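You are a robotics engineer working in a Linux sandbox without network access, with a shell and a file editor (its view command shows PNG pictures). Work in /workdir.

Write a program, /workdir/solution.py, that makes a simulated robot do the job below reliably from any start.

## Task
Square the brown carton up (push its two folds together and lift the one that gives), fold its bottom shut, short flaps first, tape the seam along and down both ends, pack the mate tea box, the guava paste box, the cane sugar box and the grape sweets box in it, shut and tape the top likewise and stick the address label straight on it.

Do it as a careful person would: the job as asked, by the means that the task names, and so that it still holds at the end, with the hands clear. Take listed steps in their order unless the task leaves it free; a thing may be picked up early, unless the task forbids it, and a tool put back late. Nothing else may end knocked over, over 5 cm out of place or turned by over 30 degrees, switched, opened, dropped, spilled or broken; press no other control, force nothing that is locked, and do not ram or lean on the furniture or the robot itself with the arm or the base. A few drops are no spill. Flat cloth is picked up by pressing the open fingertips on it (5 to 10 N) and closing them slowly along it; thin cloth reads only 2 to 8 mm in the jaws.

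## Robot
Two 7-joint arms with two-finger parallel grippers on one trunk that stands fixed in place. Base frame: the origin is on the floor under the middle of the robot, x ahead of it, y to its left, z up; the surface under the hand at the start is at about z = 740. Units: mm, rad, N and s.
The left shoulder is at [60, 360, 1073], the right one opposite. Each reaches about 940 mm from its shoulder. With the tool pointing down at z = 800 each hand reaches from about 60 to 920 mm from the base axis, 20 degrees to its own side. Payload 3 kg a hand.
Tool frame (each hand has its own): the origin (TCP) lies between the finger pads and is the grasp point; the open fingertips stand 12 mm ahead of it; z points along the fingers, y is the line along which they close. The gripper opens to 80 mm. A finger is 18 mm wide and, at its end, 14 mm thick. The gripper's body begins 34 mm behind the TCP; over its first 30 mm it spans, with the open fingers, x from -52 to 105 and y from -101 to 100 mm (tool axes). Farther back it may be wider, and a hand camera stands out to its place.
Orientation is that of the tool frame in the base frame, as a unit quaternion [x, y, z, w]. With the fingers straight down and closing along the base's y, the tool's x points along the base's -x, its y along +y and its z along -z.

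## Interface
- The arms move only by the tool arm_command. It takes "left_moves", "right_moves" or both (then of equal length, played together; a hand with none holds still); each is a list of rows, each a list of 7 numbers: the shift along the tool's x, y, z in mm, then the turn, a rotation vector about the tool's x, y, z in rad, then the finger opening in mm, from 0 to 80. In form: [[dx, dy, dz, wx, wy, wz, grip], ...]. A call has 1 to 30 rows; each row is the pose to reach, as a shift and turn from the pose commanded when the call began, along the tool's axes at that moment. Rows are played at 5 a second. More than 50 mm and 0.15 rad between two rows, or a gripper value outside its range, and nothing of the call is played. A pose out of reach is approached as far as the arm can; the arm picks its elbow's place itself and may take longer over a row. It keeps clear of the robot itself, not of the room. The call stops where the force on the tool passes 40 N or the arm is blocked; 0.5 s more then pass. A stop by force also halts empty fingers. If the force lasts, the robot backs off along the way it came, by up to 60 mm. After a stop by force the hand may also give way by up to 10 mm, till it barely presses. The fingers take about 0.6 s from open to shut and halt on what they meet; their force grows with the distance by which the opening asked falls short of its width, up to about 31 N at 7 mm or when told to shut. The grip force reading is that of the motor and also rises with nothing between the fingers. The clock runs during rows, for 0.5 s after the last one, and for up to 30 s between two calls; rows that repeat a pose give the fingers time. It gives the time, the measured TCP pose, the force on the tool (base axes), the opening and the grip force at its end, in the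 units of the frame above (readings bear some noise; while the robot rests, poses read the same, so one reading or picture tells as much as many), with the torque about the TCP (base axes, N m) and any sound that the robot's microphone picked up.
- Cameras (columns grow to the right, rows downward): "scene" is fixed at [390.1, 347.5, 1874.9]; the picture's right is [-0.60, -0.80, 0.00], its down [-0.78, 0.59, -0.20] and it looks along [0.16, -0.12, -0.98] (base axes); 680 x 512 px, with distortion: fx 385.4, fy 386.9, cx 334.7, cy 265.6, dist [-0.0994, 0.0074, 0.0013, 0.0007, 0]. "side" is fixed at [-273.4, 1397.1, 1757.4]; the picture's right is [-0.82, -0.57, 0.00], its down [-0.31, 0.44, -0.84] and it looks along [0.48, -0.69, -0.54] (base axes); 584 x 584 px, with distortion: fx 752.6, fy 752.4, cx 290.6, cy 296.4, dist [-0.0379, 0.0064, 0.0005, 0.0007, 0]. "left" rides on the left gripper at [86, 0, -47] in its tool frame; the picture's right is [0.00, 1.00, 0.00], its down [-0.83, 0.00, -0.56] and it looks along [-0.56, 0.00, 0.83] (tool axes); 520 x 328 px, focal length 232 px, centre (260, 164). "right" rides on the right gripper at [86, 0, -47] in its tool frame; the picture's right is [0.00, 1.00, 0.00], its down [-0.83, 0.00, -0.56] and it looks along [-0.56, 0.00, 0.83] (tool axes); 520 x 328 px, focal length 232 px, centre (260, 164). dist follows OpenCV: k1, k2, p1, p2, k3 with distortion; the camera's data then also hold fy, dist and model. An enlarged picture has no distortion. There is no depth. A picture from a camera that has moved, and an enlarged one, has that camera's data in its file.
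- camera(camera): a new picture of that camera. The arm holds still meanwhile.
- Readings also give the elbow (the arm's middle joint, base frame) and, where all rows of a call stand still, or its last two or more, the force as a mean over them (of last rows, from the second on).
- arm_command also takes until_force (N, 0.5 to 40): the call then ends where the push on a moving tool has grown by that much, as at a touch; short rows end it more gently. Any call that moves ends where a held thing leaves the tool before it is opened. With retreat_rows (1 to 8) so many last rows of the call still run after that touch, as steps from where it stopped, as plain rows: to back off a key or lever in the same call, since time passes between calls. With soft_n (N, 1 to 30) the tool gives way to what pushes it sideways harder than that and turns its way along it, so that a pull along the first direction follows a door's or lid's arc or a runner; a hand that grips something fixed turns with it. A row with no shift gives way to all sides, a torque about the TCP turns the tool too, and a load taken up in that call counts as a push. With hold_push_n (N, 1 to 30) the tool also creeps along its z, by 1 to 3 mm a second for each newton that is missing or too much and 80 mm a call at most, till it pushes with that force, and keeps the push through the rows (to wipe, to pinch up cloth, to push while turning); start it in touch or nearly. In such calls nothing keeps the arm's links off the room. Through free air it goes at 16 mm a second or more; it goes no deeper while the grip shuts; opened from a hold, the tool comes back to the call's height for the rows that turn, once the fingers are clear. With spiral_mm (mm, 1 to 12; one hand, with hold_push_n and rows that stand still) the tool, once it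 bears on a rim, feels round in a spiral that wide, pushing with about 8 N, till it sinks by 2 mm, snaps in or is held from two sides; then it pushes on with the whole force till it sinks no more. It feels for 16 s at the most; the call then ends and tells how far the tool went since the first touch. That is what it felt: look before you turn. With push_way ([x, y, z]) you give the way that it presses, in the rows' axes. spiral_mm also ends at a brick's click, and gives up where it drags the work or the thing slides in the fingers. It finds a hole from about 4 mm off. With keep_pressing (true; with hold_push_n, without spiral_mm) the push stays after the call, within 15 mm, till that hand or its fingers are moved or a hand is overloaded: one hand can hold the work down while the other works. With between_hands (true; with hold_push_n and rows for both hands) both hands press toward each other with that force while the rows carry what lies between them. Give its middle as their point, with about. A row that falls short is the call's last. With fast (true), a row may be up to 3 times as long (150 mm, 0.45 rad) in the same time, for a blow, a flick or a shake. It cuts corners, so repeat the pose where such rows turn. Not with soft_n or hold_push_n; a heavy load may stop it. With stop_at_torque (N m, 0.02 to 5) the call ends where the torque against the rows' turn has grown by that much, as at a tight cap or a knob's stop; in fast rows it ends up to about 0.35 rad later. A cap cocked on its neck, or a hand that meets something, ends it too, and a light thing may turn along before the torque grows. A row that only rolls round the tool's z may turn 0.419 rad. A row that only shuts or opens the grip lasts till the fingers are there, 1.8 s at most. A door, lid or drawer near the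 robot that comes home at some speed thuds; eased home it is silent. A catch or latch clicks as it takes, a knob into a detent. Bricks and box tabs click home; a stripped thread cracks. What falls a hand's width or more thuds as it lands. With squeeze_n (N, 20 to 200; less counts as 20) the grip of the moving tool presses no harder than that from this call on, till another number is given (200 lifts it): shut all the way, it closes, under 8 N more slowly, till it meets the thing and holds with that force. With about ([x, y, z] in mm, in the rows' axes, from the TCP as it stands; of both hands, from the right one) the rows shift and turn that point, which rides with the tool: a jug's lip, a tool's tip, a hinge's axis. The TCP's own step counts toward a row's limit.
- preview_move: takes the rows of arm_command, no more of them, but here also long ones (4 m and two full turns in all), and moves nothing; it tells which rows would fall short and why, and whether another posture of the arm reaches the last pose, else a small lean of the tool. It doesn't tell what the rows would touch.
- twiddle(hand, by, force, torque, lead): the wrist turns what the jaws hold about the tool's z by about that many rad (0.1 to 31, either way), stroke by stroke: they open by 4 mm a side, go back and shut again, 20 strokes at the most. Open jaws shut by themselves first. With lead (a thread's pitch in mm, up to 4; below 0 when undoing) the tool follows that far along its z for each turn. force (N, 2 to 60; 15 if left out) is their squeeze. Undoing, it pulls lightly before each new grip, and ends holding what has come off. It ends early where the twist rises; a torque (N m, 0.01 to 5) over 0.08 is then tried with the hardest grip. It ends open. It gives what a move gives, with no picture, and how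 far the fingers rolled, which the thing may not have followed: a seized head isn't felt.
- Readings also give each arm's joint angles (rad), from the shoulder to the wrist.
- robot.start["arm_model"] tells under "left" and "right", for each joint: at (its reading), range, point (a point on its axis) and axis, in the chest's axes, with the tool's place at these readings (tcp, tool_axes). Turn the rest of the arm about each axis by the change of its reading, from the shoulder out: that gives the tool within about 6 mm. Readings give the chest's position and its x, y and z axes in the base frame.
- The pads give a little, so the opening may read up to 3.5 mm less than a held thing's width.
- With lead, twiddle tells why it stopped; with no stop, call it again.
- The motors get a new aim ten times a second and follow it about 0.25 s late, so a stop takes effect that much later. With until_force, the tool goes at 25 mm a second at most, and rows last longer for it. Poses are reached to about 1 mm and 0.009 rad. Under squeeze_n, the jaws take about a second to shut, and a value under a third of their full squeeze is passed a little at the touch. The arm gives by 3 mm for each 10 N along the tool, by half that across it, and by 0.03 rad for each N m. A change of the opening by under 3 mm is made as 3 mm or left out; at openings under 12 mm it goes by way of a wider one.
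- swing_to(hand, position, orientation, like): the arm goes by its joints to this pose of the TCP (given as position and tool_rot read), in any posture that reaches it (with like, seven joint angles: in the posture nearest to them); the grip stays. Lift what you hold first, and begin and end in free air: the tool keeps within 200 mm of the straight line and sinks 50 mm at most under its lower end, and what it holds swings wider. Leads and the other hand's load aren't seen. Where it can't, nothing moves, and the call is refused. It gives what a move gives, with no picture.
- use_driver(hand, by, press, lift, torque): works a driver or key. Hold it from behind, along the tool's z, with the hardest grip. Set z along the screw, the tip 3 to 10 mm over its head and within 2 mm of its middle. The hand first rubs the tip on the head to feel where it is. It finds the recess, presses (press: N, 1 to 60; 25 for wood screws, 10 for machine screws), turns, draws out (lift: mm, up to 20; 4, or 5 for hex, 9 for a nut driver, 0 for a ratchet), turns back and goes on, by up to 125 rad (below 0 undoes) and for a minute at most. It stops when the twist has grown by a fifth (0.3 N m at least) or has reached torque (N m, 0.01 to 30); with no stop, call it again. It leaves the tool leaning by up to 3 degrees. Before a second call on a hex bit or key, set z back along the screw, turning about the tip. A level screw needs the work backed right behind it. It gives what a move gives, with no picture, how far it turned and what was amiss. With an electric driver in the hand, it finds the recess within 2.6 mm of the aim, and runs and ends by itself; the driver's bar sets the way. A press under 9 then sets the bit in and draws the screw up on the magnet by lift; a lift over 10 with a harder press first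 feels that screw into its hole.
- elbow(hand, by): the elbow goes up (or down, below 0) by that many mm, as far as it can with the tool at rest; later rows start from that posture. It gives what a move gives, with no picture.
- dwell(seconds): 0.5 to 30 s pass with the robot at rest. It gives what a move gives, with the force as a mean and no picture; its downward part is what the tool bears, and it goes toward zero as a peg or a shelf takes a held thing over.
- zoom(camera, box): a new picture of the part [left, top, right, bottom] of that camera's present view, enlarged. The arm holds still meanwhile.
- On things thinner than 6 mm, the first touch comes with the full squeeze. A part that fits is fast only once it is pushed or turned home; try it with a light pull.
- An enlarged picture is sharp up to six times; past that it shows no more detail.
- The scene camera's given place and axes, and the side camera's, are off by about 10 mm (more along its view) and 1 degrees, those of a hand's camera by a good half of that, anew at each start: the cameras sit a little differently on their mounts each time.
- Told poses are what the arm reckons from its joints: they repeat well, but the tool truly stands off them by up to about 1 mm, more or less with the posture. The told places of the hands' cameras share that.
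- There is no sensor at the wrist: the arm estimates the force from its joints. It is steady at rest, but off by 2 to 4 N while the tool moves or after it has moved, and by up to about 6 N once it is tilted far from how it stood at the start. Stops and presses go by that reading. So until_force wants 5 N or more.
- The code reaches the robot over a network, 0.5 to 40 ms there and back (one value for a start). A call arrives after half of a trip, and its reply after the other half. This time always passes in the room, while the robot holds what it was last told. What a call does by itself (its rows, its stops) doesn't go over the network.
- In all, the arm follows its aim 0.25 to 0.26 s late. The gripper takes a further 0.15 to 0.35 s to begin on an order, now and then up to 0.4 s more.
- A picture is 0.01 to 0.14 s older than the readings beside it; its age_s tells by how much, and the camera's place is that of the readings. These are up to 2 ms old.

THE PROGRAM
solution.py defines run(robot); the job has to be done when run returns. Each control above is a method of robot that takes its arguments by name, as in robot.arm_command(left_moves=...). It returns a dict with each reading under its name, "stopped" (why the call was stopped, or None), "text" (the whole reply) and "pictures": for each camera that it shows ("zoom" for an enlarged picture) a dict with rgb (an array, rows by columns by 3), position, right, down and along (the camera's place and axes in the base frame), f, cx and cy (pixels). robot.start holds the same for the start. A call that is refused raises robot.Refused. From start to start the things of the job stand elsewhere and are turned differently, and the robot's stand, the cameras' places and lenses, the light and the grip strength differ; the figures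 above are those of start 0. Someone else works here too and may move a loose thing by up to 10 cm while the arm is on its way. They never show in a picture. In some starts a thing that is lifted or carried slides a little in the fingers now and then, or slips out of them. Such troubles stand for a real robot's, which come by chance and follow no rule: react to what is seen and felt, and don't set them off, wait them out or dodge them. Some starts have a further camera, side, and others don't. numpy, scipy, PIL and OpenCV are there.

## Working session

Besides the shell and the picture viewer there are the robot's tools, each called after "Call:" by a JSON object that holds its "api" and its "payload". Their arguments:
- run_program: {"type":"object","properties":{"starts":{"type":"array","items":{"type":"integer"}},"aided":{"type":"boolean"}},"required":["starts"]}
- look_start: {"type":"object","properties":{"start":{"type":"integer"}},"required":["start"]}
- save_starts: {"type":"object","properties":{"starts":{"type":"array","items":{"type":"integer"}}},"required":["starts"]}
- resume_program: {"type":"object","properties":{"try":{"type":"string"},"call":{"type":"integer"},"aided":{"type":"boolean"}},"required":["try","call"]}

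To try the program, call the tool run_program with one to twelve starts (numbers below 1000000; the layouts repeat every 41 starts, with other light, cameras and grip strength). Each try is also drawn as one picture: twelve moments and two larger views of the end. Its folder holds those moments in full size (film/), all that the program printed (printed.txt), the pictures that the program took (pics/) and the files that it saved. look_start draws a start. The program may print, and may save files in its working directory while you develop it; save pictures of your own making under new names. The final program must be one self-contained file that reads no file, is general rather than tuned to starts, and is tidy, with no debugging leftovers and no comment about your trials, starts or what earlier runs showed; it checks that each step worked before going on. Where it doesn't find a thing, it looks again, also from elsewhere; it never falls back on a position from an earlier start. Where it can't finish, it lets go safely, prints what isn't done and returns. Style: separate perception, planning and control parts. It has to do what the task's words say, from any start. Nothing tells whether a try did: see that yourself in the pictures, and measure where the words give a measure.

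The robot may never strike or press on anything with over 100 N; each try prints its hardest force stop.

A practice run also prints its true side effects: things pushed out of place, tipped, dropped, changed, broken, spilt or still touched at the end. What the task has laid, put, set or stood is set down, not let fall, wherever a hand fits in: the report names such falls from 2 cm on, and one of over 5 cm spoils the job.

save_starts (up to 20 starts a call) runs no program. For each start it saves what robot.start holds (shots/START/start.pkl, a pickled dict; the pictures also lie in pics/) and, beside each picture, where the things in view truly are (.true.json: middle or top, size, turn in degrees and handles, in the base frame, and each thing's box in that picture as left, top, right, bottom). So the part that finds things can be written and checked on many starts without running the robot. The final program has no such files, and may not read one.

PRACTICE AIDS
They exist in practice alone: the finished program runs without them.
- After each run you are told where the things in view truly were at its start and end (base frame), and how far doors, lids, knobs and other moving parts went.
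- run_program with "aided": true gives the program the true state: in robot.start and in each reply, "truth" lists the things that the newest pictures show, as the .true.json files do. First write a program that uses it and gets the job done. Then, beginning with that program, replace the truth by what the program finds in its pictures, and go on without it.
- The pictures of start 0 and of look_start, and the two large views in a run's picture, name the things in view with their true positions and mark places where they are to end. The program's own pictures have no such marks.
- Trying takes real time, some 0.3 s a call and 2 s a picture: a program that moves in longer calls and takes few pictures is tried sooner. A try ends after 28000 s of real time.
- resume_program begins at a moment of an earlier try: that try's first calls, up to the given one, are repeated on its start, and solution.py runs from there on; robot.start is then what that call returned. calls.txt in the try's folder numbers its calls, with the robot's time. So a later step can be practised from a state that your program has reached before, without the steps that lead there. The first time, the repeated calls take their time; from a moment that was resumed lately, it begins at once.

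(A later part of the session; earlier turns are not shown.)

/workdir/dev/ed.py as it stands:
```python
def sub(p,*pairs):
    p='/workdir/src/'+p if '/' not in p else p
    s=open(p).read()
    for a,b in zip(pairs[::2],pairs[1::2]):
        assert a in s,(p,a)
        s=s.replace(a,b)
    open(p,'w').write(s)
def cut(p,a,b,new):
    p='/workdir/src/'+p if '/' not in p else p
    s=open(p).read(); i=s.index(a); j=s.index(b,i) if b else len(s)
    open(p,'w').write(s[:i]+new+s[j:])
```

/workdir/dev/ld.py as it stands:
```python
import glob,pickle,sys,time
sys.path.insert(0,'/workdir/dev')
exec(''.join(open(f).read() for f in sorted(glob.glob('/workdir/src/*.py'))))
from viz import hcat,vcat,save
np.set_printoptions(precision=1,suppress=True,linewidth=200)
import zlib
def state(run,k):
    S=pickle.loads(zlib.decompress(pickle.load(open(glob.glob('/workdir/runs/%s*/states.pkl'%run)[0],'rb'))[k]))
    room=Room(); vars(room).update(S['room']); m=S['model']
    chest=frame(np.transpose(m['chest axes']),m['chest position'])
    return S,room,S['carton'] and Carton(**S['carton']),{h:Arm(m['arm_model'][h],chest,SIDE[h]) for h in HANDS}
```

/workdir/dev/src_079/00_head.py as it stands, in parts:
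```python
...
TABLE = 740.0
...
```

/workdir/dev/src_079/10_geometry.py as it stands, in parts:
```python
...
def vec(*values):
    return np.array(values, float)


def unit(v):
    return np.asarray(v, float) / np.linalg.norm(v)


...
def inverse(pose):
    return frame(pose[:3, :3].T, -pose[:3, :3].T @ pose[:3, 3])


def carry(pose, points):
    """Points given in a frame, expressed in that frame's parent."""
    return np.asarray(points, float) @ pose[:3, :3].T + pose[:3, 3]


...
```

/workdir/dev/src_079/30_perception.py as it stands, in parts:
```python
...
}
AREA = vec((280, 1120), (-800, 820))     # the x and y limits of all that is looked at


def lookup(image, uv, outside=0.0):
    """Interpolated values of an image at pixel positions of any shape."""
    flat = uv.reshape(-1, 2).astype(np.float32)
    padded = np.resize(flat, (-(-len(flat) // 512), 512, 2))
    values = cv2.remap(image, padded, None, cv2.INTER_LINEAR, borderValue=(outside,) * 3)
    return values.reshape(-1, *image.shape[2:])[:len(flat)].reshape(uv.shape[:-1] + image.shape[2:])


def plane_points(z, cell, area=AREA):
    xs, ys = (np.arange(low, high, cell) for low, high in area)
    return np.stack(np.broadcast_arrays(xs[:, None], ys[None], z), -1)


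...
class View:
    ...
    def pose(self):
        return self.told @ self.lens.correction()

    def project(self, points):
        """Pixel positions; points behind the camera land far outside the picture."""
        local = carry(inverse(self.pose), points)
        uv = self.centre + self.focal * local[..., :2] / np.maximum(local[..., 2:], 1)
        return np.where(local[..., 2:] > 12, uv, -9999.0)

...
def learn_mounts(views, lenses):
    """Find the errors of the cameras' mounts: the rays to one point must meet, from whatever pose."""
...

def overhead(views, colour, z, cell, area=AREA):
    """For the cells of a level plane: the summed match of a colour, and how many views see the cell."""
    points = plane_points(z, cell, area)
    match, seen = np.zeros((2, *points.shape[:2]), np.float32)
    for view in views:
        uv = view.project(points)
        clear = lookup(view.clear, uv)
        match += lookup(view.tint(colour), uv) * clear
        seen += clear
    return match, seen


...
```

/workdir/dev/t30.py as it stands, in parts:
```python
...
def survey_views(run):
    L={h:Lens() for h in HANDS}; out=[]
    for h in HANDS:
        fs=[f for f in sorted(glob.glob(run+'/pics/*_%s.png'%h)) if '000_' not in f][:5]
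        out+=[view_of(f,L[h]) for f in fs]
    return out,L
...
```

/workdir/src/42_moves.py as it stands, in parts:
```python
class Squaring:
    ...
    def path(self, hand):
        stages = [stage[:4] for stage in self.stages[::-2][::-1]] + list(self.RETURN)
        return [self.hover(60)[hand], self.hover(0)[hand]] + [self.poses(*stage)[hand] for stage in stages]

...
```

View /workdir/dev/m.png

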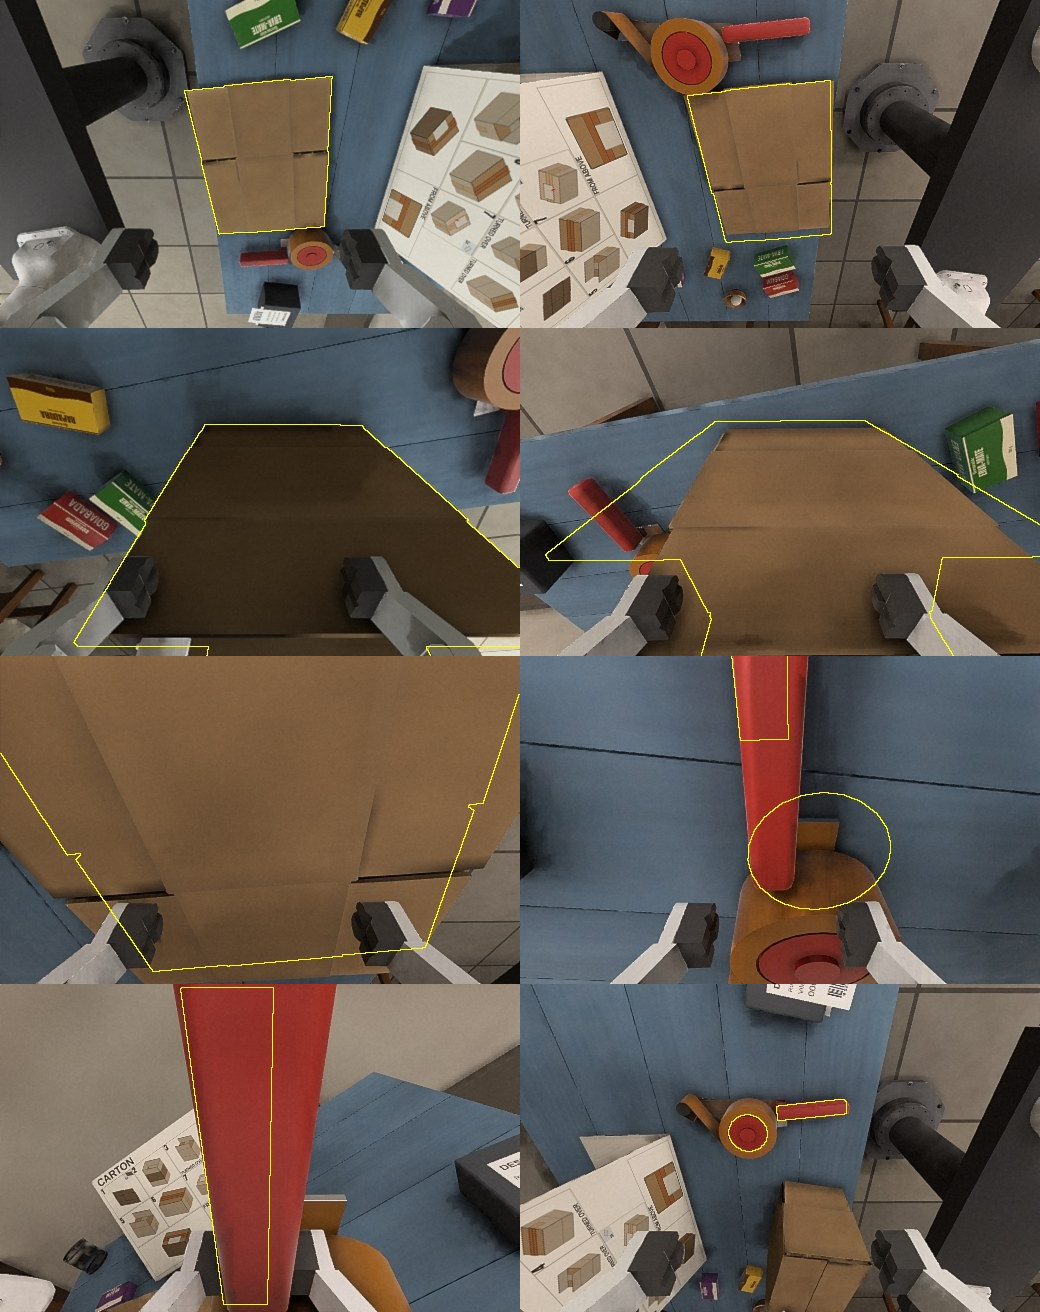

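```bash
cd /workdir; cat > /tmp/a.py <<'E'
exec(open('dev/ld.py').read())
fs=sorted(glob.glob('/workdir/runs/0[67]*_start*/states.pkl'))
for f in fs:
    run=f.split('/')[-2]
    try: S,room,carton,arms=state(run,1)
    except Exception as e: continue
    L=S['lenses']
    e=[np.array(v['error'] if isinstance(v,dict) else v.error) for v in L.values()]
    if max(np.abs(x[:3]).max() for x in e)>9 or run=='079_start28': print(run,*e)
E
python3 /tmp/a.py; head -30 runs/079_start28/log.txt | cut -c1-170; cat runs/079_start28/pics/004_right.json
```

```text
== 0 finding the things (after call 0)
#1 1s survey/rise L[ 551  227 1130] F[-0.5  0.1 -1.3] w80 R[ 580 -199 1130] F[-0.5  1.   0.4] w80 | C[572 -12 742] y-85 t0 w2  
#2 3s survey/survey L[ 540  340 1130] F[ 0.  -0.2 -0.6] w80 R[ 539 -340 1130] F[-0.9  0.7  0.8] w80 | C[572 -12 742] y-85 t0 w2  
#3 cam left
#4 cam right
#5 6s survey/survey L[ 600  400 1130] F[ 0.1 -0.9 -2. ] w80 R[ 600 -400 1130] F[-1.9  2.3 -0.5] w80 | C[572 -12 742] y-85 t0 w2  
#6 cam left
#7 cam right
#8 8s survey/survey L[ 640  300 1130] F[ 0.7  1.2 -1.3] w80 R[ 640 -300 1131] F[ 1.2  0.3 -0.4] w80 | C[572 -12 742] y-85 t0 w2  
#9 cam left
#10 cam right
#11 11s survey/survey L[ 600  320 1130] F[-0.8 -1.8 -1.4] w80 R[ 600 -320 1130] F[-2.1  0.7  0.6] w80 | C[572 -12 742] y-85 t0 w2  
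#12 cam left
#13 cam right
#14 13s survey/survey L[ 580  200 1130] F[1.  1.7 0.3] w80 R[ 580 -200 1130] F[-0.6  2.1  0. ] w80 | C[572 -12 742] y-85 t0 w2  
#15 cam left
#16 cam right
   carton [572.2 -10.8   5.8] skew -88.0 [0 0 0 0] sup 0.28/1721 moved [-27.8 -10.8   5.8] err[  7.8 -73.4   8.6] 0.8 | C[572 -12 742] y-85 t0 w2 
   carton [580.  -88.1   5.7] skew -88.0 [0 0 0 0] sup 0.60/3974 moved [-0.  -0.1  1.7] err[ 0.6 -1.5 -0.2] 0.7 | C[572 -12 742] y-85 t0 w2 
   carton [580.  -88.2   5.7] skew -88.0 [0 0 0 0] sup 0.61/3955 moved [ 0.  -0.1  0. ] err[ 0.6 -1.6 -0.2] 0.7 | C[572 -12 742] y-85 t0 w2 
   locate red [ 571.5 -357.1    5.7] score 0.75 sup 0.74/567 red tape gun err[-0.5  0.9] -0.3
   locate white [ 584.8 -572.3  168.2] score 0.79 sup 0.29/417 address label err[-10.2  -7.3] -1.8
#18 23s look_from/travel R[ 620 -470 1130] F[-1.2  0.7 -1.3] w80 q[-0.   0.  -0.2  1.9 -0.1  1.2 -1.7] | C[572 -12 742] y-85 t0 w2  
#19 cam right
   locate white [ 584.4 -561.6  169.1] score 0.72 sup 0.77/247 address label err[-10.6   3.4] -0.9
   locate other [570.9 200.3  22.6] score 0.45 sup 0.65/727 mate tea box err[0.9 1.3] -0.4
   locate other [570.  201.9  22.6] score 0.42 sup 0.40/427 mate tea box err[-0.   2.9] -0.4
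   locate other [588.1 213.7 113.2] score 0.32 sup 0.29/275 mate tea box err[18.1 14.7] 0.2
   find_box -> (array([570.9, 200.3, 759. ]), array([0., 0., 1.]))
   locate other [552.9 309.3  24.3] score 0.49 sup 0.76/680 guava paste box err[0.9 1.3] 0.3
{"position": [462.4, -341.1, 1191.8], "right": [-0.0031, 1.0, 0.0006], "down": [0.9102, 0.0025, 0.4141], "along": [0.4141, 0.0019, -0.9102], "f": 231.8, "cx": 260.0, "cy": 164.0, "age_s": 0.05}Traceback (most recent call last):
  File "/tmp/a.py", line 8, in <module>
    e=[np.array(v['error'] if isinstance(v,dict) else v.error) for v in L.values()]
                                                      ^^^^^^^
AttributeError: 'tuple' object has no attribute 'error'
```

```bash
cd /workdir; cat > /tmp/a.py <<'E'
exec(open('dev/ld.py').read())
fs=sorted(glob.glob('/workdir/runs/0[67]*_start*/states.pkl'))
A=[]
for f in fs:
    run=f.split('/')[-2]
    try: S,room,carton,arms=state(run,1)
    except Exception as e: continue
    L=S['lenses']
    e=[np.array(v[0]) for v in L.values()]; A+=e
    if max(np.abs(x[:3]).max() for x in e)>12 or run=='079_start28': print(run,*e)
A=np.array(A); print(len(A),A.std(0),np.median(np.abs(A),0)*1.48)
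E
python3 /tmp/a.py; grep -n "View\b\|pics" dev/*.py | head -20
```

```text
066_start15 [-3.3 -0.3  5.5  0.4  0.1 -0. ] [ -2.3  -0.3 -13.    0.2  -0.3   0.9]
067_start12 [ 2.4 -4.2 -5.  -0.3  0.1 -0.3] [ -4.   -0.2 -14.1   0.   -0.3   0.3]
067_start15 [-3.8  0.4  5.4  0.4  0.2 -0. ] [ -1.8  -0.5 -13.4   0.1  -0.4   0.9]
075_start15 [-3.4 -0.6  5.6  0.3  0.1 -0. ] [ -2.1  -1.5 -13.7   0.   -0.3   0.9]
075_start18 [-1.2 -1.7  2.1  0.6 -0.6 -0. ] [ -2.4   0.9 -12.9   0.3  -0.   -0.2]
075_start19 [ -3.8  -6.2 -14.3  -0.2  -0.1   0.6] [ 1.1  1.1 -2.5 -0.1 -0.1  0. ]
075_start22 [-5.1  0.9 13.7  0.4 -0.7 -0.2] [-0.5 -0.9 -2.1  0.2  0.2 -0. ]
075_start24 [ 0.8 -1.4 12.5  0.2 -0.5 -0.3] [ 0.6 -0.4  0.2 -0.5  0.3 -0.3]
079_start28 [ 5.2  3.5 -1.8 -0.2  0.2 -0.3] [ 6.8 53.8  0.3  6.5 -0.2  0.2]
079_start32 [-1.9  0.3 13.7  0.2  0.2 -0.4] [-1.   2.7  4.1  0.3  0.3 -0.3]
079_start58 [12.3  1.3 -1.5 -0.2  0.2 -0.2] [ 1.6 -6.3  4.  -0.1 -0.1  0.5]
122 [3.7 5.8 6.  0.7 0.4 0.4] [3.1 3.6 6.5 0.3 0.4 0.4]
dev/fake.py:69:    for f in glob.glob(f'/workdir/shots/{n}/pics/*.true.json'):
dev/fake.py:105:        v=viz.load(f'/workdir/shots/{s.n}/pics/000_scene.png'); im=viz.ortho(v,740,300,1100,-600,700,k=.2,grid=0).astype(float)[::-1,::-1]
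dev/summ.py:4:    t=json.load(open(f'shots/{s}/pics/000_scene.true.json'))['things']
dev/summ2.py:4:    for f in glob.glob(f'shots/{s}/pics/*.true.json'):
dev/t10.py:4:    views=[View(p,P,80,L[h]) for h,p,P in raw]
dev/t15.py:6:    for f in glob.glob(f'/workdir/shots/{n}/pics/*.true.json'):
dev/t2.py:5:    for f in glob.glob(f'shots/{s}/pics/*.true.json'):
dev/t20.py:9:            v=View(dict(right=told[:3,0],down=told[:3,1],along=told[:3,2],position=told[:3,3],f=f,cx=c[0]+.5,cy=c[1]+.5,rgb=cv2.imdecode(png,1)),frame(origin=(0,0,5000)),80,Lens(**lens)); v.clear=clear.astype(np.float32); views.append(v)
dev/t23.py:5:    w=View(dict(right=told[:3,0],down=told[:3,1],along=told[:3,2],position=told[:3,3],f=f,cx=c[0]+.5,cy=c[1]+.5,rgb=rgb),frame(origin=(0,0,5000)),80,Lens(**lens)); w.clear=clear.astype(np.float32); return w
dev/t30.py:7:    return View(c,cam@np.linalg.inv(mount),80,lens)
dev/t30.py:11:        fs=[f for f in sorted(glob.glob(run+'/pics/*_%s.png'%h)) if '000_' not in f][:5]
dev/t31.py:6:        v=view_of(d+'/pics/000_%s.png'%h,Lens())
dev/t5.py:6:    c=load(f'shots/{s}/pics/000_scene.png'); im=ortho(c,740,200,1100,-800,800,k=.26,grid=100)
dev/t6.py:3:c=load('runs/033_start0/pics/003_zoom.png'); print(c['position'],c['along'])
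dev/t8.py:5:    c=load(f'shots/{s}/pics/000_scene.png'); im=ortho(c,740,300,1100,-600,700,k=.38,grid=100); cv2.putText(im,str(s),(200,295),0,.6,(255,0,0),2); ims.append(im)
dev/t9.py:8:        c=viz.load(f'shots/{s}/pics/000_{cam}.png'); th={o['name']:o for o in json.load(open(f'shots/{s}/pics/000_{cam}.true.json'))['things']}
```

```bash
cd /workdir; cat dev/t30.py; ls runs | wc -l; ls -d runs/*/pics | wc -l; df -h /workdir | tail -1
```

```text
exec(open('/workdir/dev/ld.py').read())
import json,os,viz
def view_of(p,lens):
    c=viz.load(p); h='left' if 'left' in p else 'right'
    cam=frame(np.c_[c['right'],c['down'],c['along']],c['position'])
    mount=frame(np.c_[[0,1,0],[-.83,0,-.56],[-.56,0,.83]],(86,0,-47))
    return View(c,cam@np.linalg.inv(mount),80,lens)
def survey_views(run):
    L={h:Lens() for h in HANDS}; out=[]
    for h in HANDS:
        fs=[f for f in sorted(glob.glob(run+'/pics/*_%s.png'%h)) if '000_' not in f][:5]
        out+=[view_of(f,L[h]) for f in fs]
    return out,L
if __name__=='__main__':
  for run in sorted(glob.glob('runs/06[0-7]_*')):
    vs,L=survey_views(run)
    if len(vs)<10: continue
    s=''
    for h in HANDS:
        v=[x for x in vs if x.lens is L[h]]
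        learn_colour_cast(v)
        P=plane_points(TABLE,10,vec((450,800),(-550,550)))
        ch=np.concatenate([x.sample(x.chroma,P)[x.sample(x.clear,P)>.99] for x in v])
        H,a,b=np.histogram2d(*ch.T,bins=100,range=[[-1,1],[-1,1]]); H=cv2.GaussianBlur(H,(0,0),2)
        i,j=np.unravel_index(H.argmax(),H.shape); m=vec(a[i],b[j])+.01
        s+=' %s cast %s mode %s'%(h[0],np.round(L[h].cast*100),np.round((m-COLOURS['table'])*100))
    print(run,s)
134
134
/dev/vda        252G  5.3G   76G   7% /
```

```bash
cd /workdir; cat > dev/t40.py <<'E'
__name__='x'
exec(open('/workdir/dev/t30.py').read())
def pairs_of(views):
    cell = 1.25
    points = plane_points(TABLE, cell)
    sift, matcher = cv2.SIFT_create(1200, contrastThreshold=0.02), cv2.BFMatcher()
    found = []
    for view in views:
        uv = view.project(points)
        near = np.linalg.norm(points - view.pose[:3, 3], axis=-1) < 750
        mask = cv2.erode(((lookup(view.clear, uv) > 0.99) & near).astype(np.uint8), np.ones((15, 15), np.uint8))
        keys, marks = sift.detectAndCompute(lookup(view.rgb.mean(-1), uv).astype(np.uint8), mask)
        if len(keys) > 10:
            spots = (np.array([key.pt[::-1] for key in keys]) - 0.25) * cell + AREA[:, 0]
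            rays = carry(inverse(view.pose), np.c_[spots, np.full(len(keys), TABLE)])
            found.append((view, rays / np.linalg.norm(rays, axis=1)[:, None], marks))
    pairs = []
    for (a, rays_a, marks_a), (b, rays_b, marks_b) in itertools.combinations(found, 2):
        good = [m for m, n in matcher.knnMatch(marks_a, marks_b, k=2) if m.distance < 0.75 * n.distance]
        if good:
            pairs.append((a, b, rays_a[[m.queryIdx for m in good]], rays_b[[m.trainIdx for m in good]]))
    return pairs
def misses_f(views,lenses,pairs):
    def misses(errors):
        for lens, error in zip(lenses, errors.reshape(-1, 6)):
            lens.error = error
        poses = {view: view.pose for view in views}
        out = []
        for a, b, rays_a, rays_b in pairs:
            base = unit(poses[b][:3, 3] - poses[a][:3, 3])
            plane_a, plane_b = np.cross(base, rays_a @ poses[a][:3, :3].T), np.cross(base, rays_b @ poses[b][:3, :3].T)
            out.append(np.cross(plane_a, plane_b) @ base / np.sqrt(np.sum(plane_a ** 2 + plane_b ** 2, 1)) * a.focal)
        return out
    return misses
E
cat > /tmp/a.py <<'E'
exec(open('dev/t40.py').read())
vs,L=survey_views('runs/079_start28'); lenses=list(L.values())
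pairs=pairs_of(vs); M=misses_f(vs,lenses,pairs)
f=lambda e: np.concatenate(M(e)+[e/np.tile([12,12,12,1.5,1.5,1.5],2)])
e=np.zeros(12)
for sc in (4,1,.4):
    r=least_squares(f,e,loss='cauchy',f_scale=sc,max_nfev=25); e=r.x; print(sc,e,r.cost,np.sum(np.abs(f(e))<1),len(f(e)))
for (a,b,ra,rb),m,m0 in zip(pairs,M(e),M(np.zeros(12))):
    print(vs.index(a),vs.index(b),len(m),np.sum(np.abs(m)<1),np.sum(np.abs(m0)<5),end=' | ')
print()
for st in ((1,.4),(2,1,.4)):
  e=np.zeros(12)
  for sc in st:
    r=least_squares(f,e,loss='cauchy',f_scale=sc,max_nfev=25); e=r.x; print(sc,e,r.cost,np.sum(np.abs(f(e))<1),len(f(e)))
E
python3 /tmp/a.py
```

```text
4 [ 4.4 -1.6 -1.4 -0.7  0.3 -0.1 -5.5  3.7 -0.9  0.4  1.1  0.1] 45565.25742568966 926 2376
1 [ 4.7  3.4 -2.5 -0.2  0.3 -0.2 -1.1  0.8  1.1  0.1  0.6  0.2] 4708.122941675757 960 2376
0.4 [ 4.5  4.4 -2.7 -0.1  0.3 -0.3 -0.3  1.2  1.5  0.1  0.6  0.2] 976.9470741817951 955 2376
0 1 76 46 55 | 0 2 66 44 25 | 0 3 101 57 65 | 0 4 86 51 55 | 0 5 31 5 11 | 0 6 41 4 4 | 0 7 33 7 12 | 0 8 21 0 1 | 0 9 51 22 27 | 1 2 76 35 38 | 1 3 101 54 62 | 1 4 87 48 54 | 1 5 27 2 2 | 1 6 51 4 4 | 1 7 35 11 16 | 1 8 24 1 3 | 1 9 68 21 26 | 2 3 80 42 48 | 2 4 133 80 85 | 2 5 31 2 3 | 2 6 38 1 3 | 2 7 33 10 13 | 2 8 37 1 2 | 2 9 43 17 20 | 3 4 79 51 55 | 3 5 15 0 0 | 3 6 56 0 7 | 3 7 24 4 8 | 3 8 20 3 6 | 3 9 43 16 18 | 4 5 26 5 6 | 4 6 56 7 12 | 4 7 37 11 16 | 4 8 33 4 5 | 4 9 56 17 22 | 5 6 51 28 33 | 5 7 81 51 58 | 5 8 77 38 50 | 5 9 32 16 17 | 6 7 45 19 20 | 6 8 49 18 28 | 6 9 44 7 13 | 7 8 72 38 44 | 7 9 72 40 41 | 8 9 26 5 8 | 
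1 [ 4.7  3.4 -2.5 -0.2  0.3 -0.2 -1.1  0.8  1.1  0.1  0.6  0.2] 4708.1229389784685 960 2376
0.4 [ 4.5  4.4 -2.7 -0.1  0.3 -0.3 -0.3  1.2  1.5  0.1  0.6  0.2] 976.9470741798491 955 2376
2 [ 4.6  2.1 -2.3 -0.4  0.3 -0.2 -2.2  1.4  0.5  0.1  0.8  0.2] 14974.58685722078 961 2376
1 [ 4.7  3.4 -2.5 -0.2  0.3 -0.2 -1.1  0.8  1.1  0.1  0.6  0.2] 4708.122938818151 960 2376
0.4 [ 4.5  4.4 -2.7 -0.1  0.3 -0.3 -0.3  1.2  1.5  0.1  0.6  0.2] 976.947074181646 955 2376
```

```bash
cd /workdir; cat > /tmp/a.py <<'E'
exec(open('dev/t40.py').read())
vs,L=survey_views('runs/079_start28'); lenses=list(L.values())
vs=[v for p in zip(vs[:5],vs[5:]) for v in p]
pairs=pairs_of(vs); M=misses_f(vs,lenses,pairs)
f=lambda e: np.concatenate(M(e)+[e/np.tile([12,12,12,1.5,1.5,1.5],2)])
for e in (np.zeros(12),vec(5.2,3.5,-1.8,-.2,.2,-.3,6.8,53.8,.3,6.5,-.2,.2)):
  for sc in (4,1,.4):
    r=least_squares(f,e,loss='cauchy',f_scale=sc,max_nfev=25); e=r.x; print(sc,e,r.cost,np.sum(np.abs(f(e))<1),len(f(e)),r.nfev)
  print()
e=vec(5.2,3.5,-1.8,-.2,.2,-.3,6.8,53.8,.3,6.5,-.2,.2); print(np.sum(np.abs(f(e))<1))
for (a,b,ra,rb),m in zip(pairs,M(e)):
    print(vs.index(a),vs.index(b),len(m),np.sum(np.abs(m)<1),end=' | ')
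E
python3 /tmp/a.py; grep -n "def survey" -A3 dev/ov.py; grep -n "fits.pkl" -B8 -A3 dev/ov.py | head -50
```

```text
4 [ 7.7 -8.4  3.4 -1.2 -0.  -0.   3.7 55.1  4.1  6.6  0.2 -0. ] 43735.66882962924 676 2361 18
1 [ 5.8  2.2 -0.9 -0.3  0.2 -0.2  7.  54.5  1.   6.6 -0.3  0.1] 4735.766783243225 731 2361 25
0.4 [ 5.1  3.6 -1.9 -0.2  0.2 -0.3  7.2 53.8  1.3  6.5 -0.3  0.2] 1010.1298249207006 724 2361 25

4 [ 7.7 -8.4  3.4 -1.2 -0.  -0.   3.7 55.1  4.1  6.6  0.2 -0. ] 43735.66886557642 676 2361 11
1 [ 5.8  2.2 -0.9 -0.3  0.2 -0.2  7.  54.5  1.   6.6 -0.3  0.1] 4735.766784320913 731 2361 25
0.4 [ 5.1  3.6 -1.9 -0.2  0.2 -0.3  7.2 53.8  1.3  6.5 -0.3  0.2] 1010.1298250672552 724 2361 25

726
0 1 31 4 | 0 2 76 47 | 0 3 41 0 | 0 4 66 44 | 0 5 33 6 | 0 6 101 57 | 0 7 21 0 | 0 8 86 51 | 0 9 51 9 | 1 2 22 3 | 1 3 51 5 | 1 4 22 0 | 1 5 81 21 | 1 6 28 2 | 1 7 77 26 | 1 8 25 1 | 1 9 32 4 | 2 3 51 1 | 2 4 76 35 | 2 5 35 7 | 2 6 101 54 | 2 7 24 0 | 2 8 87 48 | 2 9 68 14 | 3 4 28 3 | 3 5 45 4 | 3 6 24 1 | 3 7 49 15 | 3 8 32 4 | 3 9 44 1 | 4 5 33 5 | 4 6 80 42 | 4 7 37 0 | 4 8 133 81 | 4 9 43 10 | 5 6 78 9 | 5 7 72 20 | 5 8 44 6 | 5 9 72 3 | 6 7 20 3 | 6 8 79 51 | 6 9 43 5 | 7 8 25 3 | 7 9 26 0 | 8 9 56 11 | 133-    if 'RESUME' in globals():
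134-        D.S = pickle.loads(zlib.decompress(base64.b64decode(RESUME))); robot.start.update(D.S['model'])
135-    D.model = {k: robot.start[k] for k in ('arm_model', 'chest axes', 'chest position')}
136-    tr = robot.start.get('truth')
137-    if tr: D.truth.update({o['name']: o for o in (tr.get('things') if isinstance(tr, dict) else tr)})
138-    try: _run(robot)
139-    except Quit: pass
140-    finally:
141:        open('fits.pkl', 'wb').write(zlib.compress(pickle.dumps([(n, vars(g), vs and [(cv2.imencode('.png', v[0])[1], *v[1:5], vars(v[5])) for v in vs], t) for n, g, vs, t in D.fits]), 1))
142-        log('END', D.n, tstate())
```

```bash
cd /workdir; cat > /tmp/a.py <<'E'
exec(open('dev/t40.py').read())
import os
from multiprocessing import Pool
cv2.setNumThreads(1)
runs={}
for r in sorted(glob.glob('runs/0[5-9]*_start*')):
    if len([f for f in glob.glob(r+'/pics/*_left.png') if '000_' not in f])>=5 and os.path.exists(r+'/pics/003_left.png') and os.path.exists(r+'/pics/004_right.png'): runs[r.split('start')[1]]=r
def one(run):
    vs,L=survey_views(run); lenses=list(L.values())
    vs=[v for p in zip(vs[:5],vs[5:]) for v in p]
    pairs=pairs_of(vs); M=misses_f(vs,lenses,pairs)
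    m=lambda e: np.concatenate(M(e))
    f=lambda e: np.r_[m(e),e/np.tile([12,12,12,1.5,1.5,1.5],2)]
    e=np.zeros(12)
    for sc in (4,1,.4): e=least_squares(f,e,loss='cauchy',f_scale=sc,max_nfev=25).x
    old=e; t=time.time()
    SP=np.tile([4,4,7,.4,.4,.4],2)
    u=np.zeros(12)
    for sc in (4,2,1,.4):
        def g(u):
            r=m(u*SP); return np.r_[np.sign(r)*np.sqrt(np.log1p((r/sc)**2)),u]
        u=least_squares(g,u,max_nfev=25).x
    new=u*SP
    return run,old,new,np.sum(np.abs(m(old))<1),np.sum(np.abs(m(new))<1),len(m(new)),time.time()-t
with Pool(2) as p:
    for run,old,new,a,b,n,t in p.imap(one,list(runs.values())):
        d=np.abs(old-new).reshape(2,6)
        print(run[5:],a,b,n,'%.1f %.2f'%(d[:,:3].max(),d[:,3:].max()),'%.0fs'%t,new if d[:,:3].max()>1.5 else '',flush=True)
E
time timeout 570 python3 /tmp/a.py
```

```text
Traceback (most recent call last):
  File "/tmp/a.py", line 26, in <module>
    for run,old,new,a,b,n,t in p.imap(one,list(runs.values())):
                               ~~~~~~^^^^^^^^^^^^^^^^^^^^^^^^^
_pickle.PicklingError: Can't pickle <function one at 0x7f3900093880>: import of module 'x' failed

real	0m0.640s
user	0m0.672s
sys	0m0.086s
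```

```bash
cd /workdir; echo "__name__='__main__'" >> dev/t40.py; time timeout 570 python3 /tmp/a.py
```

```text
052_start0 727 727 1955 0.2 0.02 7s 
063_start13 981 980 2186 0.1 0.01 6s 
063_start27 647 647 1883 0.1 0.01 5s 
079_start39 737 737 1643 0.0 0.00 4s 
066_start7 887 888 2193 0.1 0.01 3s 
075_start8 768 769 2019 0.3 0.03 3s 
062_start1 632 633 1455 0.1 0.01 6s 
067_start2 779 779 1821 0.2 0.02 5s 
079_start26 638 638 1643 0.1 0.01 7s 
063_start36 667 667 1745 0.1 0.02 4s 
066_start6 759 759 2080 0.1 0.01 5s 
063_start10 1022 1020 2397 0.4 0.04 4s 
075_start15 721 721 1734 0.1 0.01 6s 
066_start20 718 715 2010 0.2 0.02 5s 
066_start3 616 618 1475 0.1 0.02 4s 
075_start11 598 599 1690 0.0 0.01 4s 
067_start12 753 753 1774 0.1 0.01 5s 
067_start14 698 697 1753 0.1 0.01 3s 
075_start16 950 949 2190 0.3 0.03 4s 
067_start4 774 774 1991 0.1 0.01 6s 
067_start5 812 812 1963 0.0 0.00 4s 
067_start9 826 826 2042 0.0 0.00 3s 
075_start17 794 794 2219 0.0 0.01 6s 
075_start18 756 757 2143 0.1 0.01 3s 
075_start19 645 645 1725 0.3 0.03 7s 
075_start21 919 918 2424 0.0 0.00 5s 
075_start22 1010 1010 2132 0.1 0.01 5s 
075_start23 754 754 1733 0.0 0.00 4s 
075_start24 783 783 2013 0.0 0.00 3s 
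075_start25 720 720 1644 0.2 0.02 4s 
079_start28 714 937 2349 52.6 6.38 4s [ 4.6  4.5 -2.7 -0.1  0.3 -0.3 -0.   1.2  1.5  0.1  0.5  0.2]
079_start29 825 826 2390 0.3 0.03 5s 
079_start30 858 858 2193 0.1 0.01 4s 
079_start31 730 730 1737 0.1 0.01 4s 
079_start32 633 633 1992 0.6 0.07 6s 
079_start33 760 760 1648 0.0 0.00 5s 
079_start34 944 944 2177 0.1 0.01 4s 
079_start40 620 620 2024 0.0 0.00 4s 
079_start58 900 900 2327 0.1 0.01 5s 
079_start65 628 629 1443 0.1 0.01 2s 
real	4m2.410s
user	7m29.660s
sys	0m20.932s
```

```bash
cd /workdir; cat > /tmp/e.py <<'E'
exec(open('dev/ed.py').read())
cut('30_perception.py','    def misses(errors):','def overhead(','''    def misses(errors):
        for lens, error in zip(lenses, errors.reshape(-1, 6)):
            lens.error = error * MOUNT_SPREAD
        poses = {view: view.pose for view in views}
        out = [[]]
        for a, b, rays_a, rays_b in pairs:
            base = unit(poses[b][:3, 3] - poses[a][:3, 3])
            plane_a, plane_b = np.cross(base, rays_a @ poses[a][:3, :3].T), np.cross(base, rays_b @ poses[b][:3, :3].T)
            out.append(np.cross(plane_a, plane_b) @ base / np.sqrt(np.sum(plane_a ** 2 + plane_b ** 2, 1)) * a.focal)
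        return np.concatenate(out)

    def costs(errors, scale):
        """Most matches are false, so a large miss counts for little; a large error of a mount counts in full."""
        pixels = misses(errors)
        return np.r_[np.sign(pixels) * np.sqrt(np.log1p((pixels / scale) ** 2)), errors]

    errors = np.zeros(6 * len(lenses))
    for scale in (4, 2, 1, 0.4):
        errors = least_squares(costs, errors, args=(scale,), max_nfev=25).x
    return int(np.sum(np.abs(misses(errors)) < 1))


''')
sub('30_perception.py',"AREA = vec((280, 1120), (-800, 820))     # the x and y limits of all that is looked at\n","AREA = vec((280, 1120), (-800, 820))     # the x and y limits of all that is looked at\nMOUNT_SPREAD = vec(4, 4, 7, 0.4, 0.4, 0.4)     # the usual errors of a camera's mount, in mm and degrees\n")
E
python3 /tmp/e.py; cat > /tmp/a.py <<'E'
exec(open('dev/t40.py').read())
vs,L=survey_views('runs/079_start28'); lenses=list(L.values())
vs=[v for p in zip(vs[:5],vs[5:]) for v in p]
print(learn_mounts(vs,lenses),[l.error for l in lenses])
E
python3 /tmp/a.py; grep -B8 -A1 "SETBACK" runs/079_start29/log.txt | cut -c1-330 | grep -v "cam " | head -60
```

```text
937 [array([ 4.6,  4.5, -2.7, -0.1,  0.3, -0.3]), array([-0. ,  1.2,  1.5,  0.1,  0.5,  0.2])]
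#42 50s square/push_folds L[712 186 758] F[ 0.2 -0.5  1. ] w30 R[ 717 -215  758] F[-1.9 -0.4  1. ] w30 | C[678  60 742] y-89 t0 w2  
#43 51s square/push_folds L[712 186 753] F[0.3 0.  3.7] w30 R[ 718 -215  754] F[-1.4 -0.6  1.6] w30 | C[678  60 742] y-89 t0 w2  
#44 54s square/push_folds L[712 180 753] F[0.7 9.9 4.2] w30 R[ 718 -208  753] F[ -1.5 -11.8   4.6] w30 | C[679  60 742] y-89 t0 w2  
#45 55s square/push_folds L[713 180 753] F[-0.2 20.6  3.4] w30 R[ 719 -208  754] F[ -1.3 -20.9   5.3] w30 | C[679  60 742] y-89 t0 w2  
#46 56s square/push_folds L[713 180 753] F[-1.8 27.9  4.9] w30 R[ 719 -208  754] F[ -3.3 -28.5   7.6] w30 | C[680  60 742] y-89 t0 w2  
#47 57s square/push_folds L[713 180 753] F[-0.8 30.5  4.4] w30 R[ 720 -208  754] F[ -3.1 -30.7   6.4] w30 | C[680  60 742] y-89 t0 w2  
#48 58s square/push_folds L[713 180 753] F[-3.7 32.2  5.5] w30 R[ 720 -208  762] F[ -0.9 -30.8   1.2] w30 | C[680  60 742] y-89 t0 w5  
#49 60s on_setback/part L[712 196 753] F[ 0.5 -3.4  2.7] w30 R[ 718 -224  763] F[-2.   0.2 -0.9] w30 | C[679  60 742] y-89 t0 w2  
   SETBACK the left hand fell short of its aim
#50 62s _run_module_as_main/stand_back L[712 197 792] F[ 0.4  0.3 -1.4] w30 | C[679  60 742] y-89 t0 w2  
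--
#70 76s square/push_folds L[712 186 757] F[0.4 0.2 1.2] w30 R[ 717 -214  758] F[-0.5 -0.8  0.8] w30 | C[679  60 742] y-89 t0 w2  
#71 78s square/push_folds L[712 186 753] F[-0.1  0.   2.8] w30 R[ 718 -214  754] F[-0.5 -1.   0.6] w30 | C[679  60 742] y-89 t0 w2  
#72 80s square/push_folds L[712 180 753] F[-0.4 11.2  4.1] w30 R[ 718 -208  753] F[ -0.7 -10.4   0.7] w30 | C[680  61 742] y-89 t0 w2  
#73 82s square/push_folds L[714 180 753] F[-1.  20.5  4.4] w31 R[ 719 -208  753] F[ -0.2 -18.8   1.4] w30 | C[681  60 742] y-89 t0 w2  
#74 83s square/push_folds L[714 180 753] F[-1.6 28.8  5.2] w31 R[ 720 -208  753] F[ -0.1 -28.1   4. ] w30 | C[681  60 742] y-89 t0 w2  
#75 84s square/push_folds L[714 180 753] F[-2.7 31.2  6. ] w31 R[ 720 -208  754] F[ -0.1 -30.4   5.2] w30 | C[681  60 742] y-89 t0 w2  
#76 85s square/push_folds L[714 180 753] F[-3.2 31.3  5.6] w30 R[ 719 -208  762] F[ -0.6 -30.6   0. ] w30 | C[681  60 742] y-89 t0 w5  
#77 87s on_setback/part L[712 196 753] F[-0.1 -3.7  2.5] w30 R[ 717 -224  762] F[-1.2  2.1 -1.4] w30 | C[680  60 742] y-90 t0 w2  
   SETBACK the left hand fell short of its aim
#78 88s _run_module_as_main/stand_back L[712 198 792] F[ 0.7  0.1 -1. ] w30 | C[680  60 742] y-90 t0 w2  
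--
   locate other [591.5 246.7  33.4] score 0.60 sup 0.79/115 mate tea box err[ 0.5 -0.3] -0.6
   locate other [591.3 247.2  33.5] score 0.73 sup 0.64/102 mate tea box err[0.3 0.2] -0.5
   locate other [599.1 278.9 123.2] score 0.65 sup 0.45/64 mate tea box err[ 8.1 31.9] -0.8
   find_box -> (array([591.5, 246.7, 759. ]), array([0., 0., 1.]))
#299 441s take_box/travel L[ 587  243 1130] F[-0.1  0.7 -0.5] w80 q[-0.8  0.3  1.   1.7  0.1  1.6  0.8] | C[654  12 802] y-92 t90 w90 bb=90 bt=-54 fb=90 ft=-54 lb=91 rb=91 
#300 444s take_box/travel L[586 243 830] F[-0.3  0.7  0.5] w80 q[-0.6  0.7  0.8  2.  -0.2  1.   0.9] | C[654  12 802] y-92 t90 w90 bb=90 bt=-54 fb=90 ft=-54 lb=91 rb=91 
   locate other [591.5 246.7  33.4] score 0.00 sup 0.00/0 mate tea box err[57.5 -8.3] 1.4
   SETBACK the mate tea box seems to have been moved
   MOVED mate tea box [534.0, 255.0, 759.0] [512.0, 259.0, 759.0] 32.0
--
   locate other [721.1 278.7 125.8] score 0.90 sup 0.47/61 cane sugar box err[-1.9 11.7] 7.8
   locate other [722.9 287.6  31. ] score 0.82 sup 0.49/57 cane sugar box err[-0.1 20.6] 3.0
   find_box -> (array([722.4, 266.1, 755. ]), array([0., 0., 1.]))
#391 572s take_box/travel L[ 719  271 1130] F[-0.7 -1.5 -0.4] w80 q[ 0.3  0.6 -0.2  1.  -0.3  1.8 -0.9] | C[651  10 802] y-92 t90 w90 bb=90 bt=-54 fb=90 ft=-53 lb=90 rb=90 
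#392 574s take_box/travel L[719 271 822] F[ 0.1 -1.   0. ] w80 q[ 0.3  0.8 -0.2  1.4 -0.2  1.2 -0.8] | C[651  10 802] y-92 t90 w90 bb=90 bt=-54 fb=90 ft=-53 lb=90 rb=90 
   locate other [722.9 265.9 118.1] score 0.00 sup 0.94/407 cane sugar box err[-0.1 -1.1] 0.1
#394 577s pack/take_box L[726 268 790] F[ 0.3 -2.1 -1.2] w80 | C[652  10 802] y-92 t89 w90 bb=90 bt=-54 fb=90 ft=-53 lb=90 rb=90 stopped in row 2 (left hand): the arm was blocked (forearm on something outside); the commanded pose is now the measured one
   SETBACK the fingers do not get round the cane sugar box
#395 578s _run_module_as_main/stand_back L[727 268 828] F[-0.4 -0.7 -1.1] w80 | C[652  10 802] y-92 t90 w90 bb=90 bt=-54 fb=90 ft=-53 lb=90 rb=90 
--
   locate other [720.7 276.  127.4] score 0.89 sup 0.41/53 cane sugar box err[-2.3  9. ] 9.4
   locate other [722.5 286.9  31.2] score 0.83 sup 0.49/58 cane sugar box err[-0.5 19.9] 3.2
   find_box -> (array([723.6, 266.2, 755. ]), array([0., 0., 1.]))
#407 589s take_box/travel L[ 721  271 1130] F[ 0.  -1.5 -0.6] w80 q[ 0.4  0.6 -0.3  1.  -0.2  1.8 -0.9] | C[652  10 802] y-92 t90 w90 bb=90 bt=-54 fb=90 ft=-53 lb=90 rb=90 
#408 591s take_box/travel L[720 272 822] F[ 0.1 -0.1 -0.3] w80 q[ 0.4  0.9 -0.2  1.4 -0.2  1.2 -0.8] | C[652  10 802] y-92 t90 w90 bb=90 bt=-54 fb=90 ft=-53 lb=90 rb=90 
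   locate other [723.  265.9 118.2] score 0.00 sup 0.97/423 cane sugar box err[-0.  -1.1] 0.2
#410 594s pack/take_box L[727 268 790] F[-0.9  0.2 -0.4] w80 | C[652  10 802] y-92 t90 w90 bb=90 bt=-54 fb=90 ft=-53 lb=90 rb=90 stopped in row 2 (left hand): the arm was blocked (forearm on something outside); the commanded pose is now the measured one
   SETBACK the fingers do not get round the cane sugar box
#411 596s _run_module_as_main/stand_back L[726 268 830] F[-0.4 -1.5 -0.9] w80 | C[651  10 802] y-92 t90 w90 bb=90 bt=-54 fb=90 ft=-53 lb=90 rb=90 
--
   locate other [721.9 267.9 130.4] score 0.90 sup 0.35/45 cane sugar box err[-1.1  0.9] 12.4
   locate other [722.9 287.5  31.2] score 0.83 sup 0.48/56 cane sugar box err[-0.1 20.5] 3.2
   find_box -> (array([723.3, 266.3, 755. ]), array([0., 0., 1.]))
#423 606s take_box/travel L[ 721  271 1130] F[-0.4 -0.4 -0.2] w80 q[ 0.4  0.6 -0.3  1.  -0.2  1.8 -1. ] | C[651  10 802] y-92 t90 w90 bb=90 bt=-54 fb=90 ft=-53 lb=90 rb=90 
#424 609s take_box/travel L[721 272 823] F[-0.1 -1.4 -1.2] w80 q[ 0.4  0.9 -0.3  1.4 -0.1  1.2 -0.8] | C[651  10 802] y-92 t90 w90 bb=90 bt=-54 fb=90 ft=-53 lb=90 rb=90 
   locate other [722.9 265.9 118.3] score 0.00 sup 0.82/356 cane sugar box err[-0.1 -1.1] 0.3
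#426 611s pack/take_box L[728 267 791] F[-0.1 -0.2 -0.3] w80 | C[651  10 802] y-91 t90 w90 bb=90 bt=-54 fb=90 ft=-53 lb=90 lt=3 rb=90 stopped in row 2 (left hand): the arm was blocked (forearm on something outside); the commanded pose is now the measured one
   SETBACK the fingers do not get round the cane sugar box
```

```bash
cd /workdir; ls runs/079_start29/film; grep -n "#49\|#77\|^#48" runs/079_start29/log.txt | cut -c1-200; sed -n 47,50p runs/079_start29/calls.txt | cut -c1-300; grep -n "#4[01] \|#6[89] \|#9[0-9] " runs/079_start29/log.txt | cut -c1-260 | head; python3 - <<'E'
from PIL import Image
im=Image.open('/workdir/runs/079_start29/film.png'); print(im.size)
E
```

```text
00_0s.png
01_30s.png
02_54s.png
03_87s.png
04_109s.png
05_140s.png
06_182s.png
07_227s.png
08_286s.png
09_400s.png
10_502s.png
11_611s.png
68:#48 58s square/push_folds L[713 180 753] F[-3.7 32.2  5.5] w30 R[ 720 -208  762] F[ -0.9 -30.8   1.2] w30 | C[680  60 742] y-89 t0 w5  
69:#49 60s on_setback/part L[712 196 753] F[ 0.5 -3.4  2.7] w30 R[ 718 -224  763] F[-2.   0.2 -0.9] w30 | C[679  60 742] y-89 t0 w2  
96:#77 87s on_setback/part L[712 196 753] F[-0.1 -3.7  2.5] w30 R[ 717 -224  762] F[-1.2  2.1 -1.4] w30 | C[680  60 742] y-90 t0 w2  
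47 57.4 s arm_command
48 58.5 s arm_command
49 60.0 s arm_command
50 61.5 s arm_command
59:#40 cam left
60:#41 cam right
86:#68 cam left
87:#69 cam right
109:#90 cam left
110:#91 cam right
112:#94 99s square/travel L[ 714  186 1130] F[ 0.1  0.7 -0.3] w30 q[ 0.1  0.4  0.1  1.4  0.   1.3 -1.3] R[ 717 -214 1130] F[0.  0.1 0.9] w30 q[-0.5  0.6  1.   1.4 -0.6  1.5 -1.1] | C[680  60 742] y-90 t0 w2  
113:#95 102s square/travel L[714 186 812] F[ 0.2 -0.3  0.7] w30 q[ 0.2  0.7  0.1  1.7  0.   0.7 -1.3] R[ 717 -214  814] F[-0.5 -0.4 -0.3] w30 q[-0.4  1.   0.8  1.6 -0.9  1.  -0.8] | C[680  60 742] y-90 t0 w2  
114:#96 cam left
115:#97 cam right
(1280, 1000)
```

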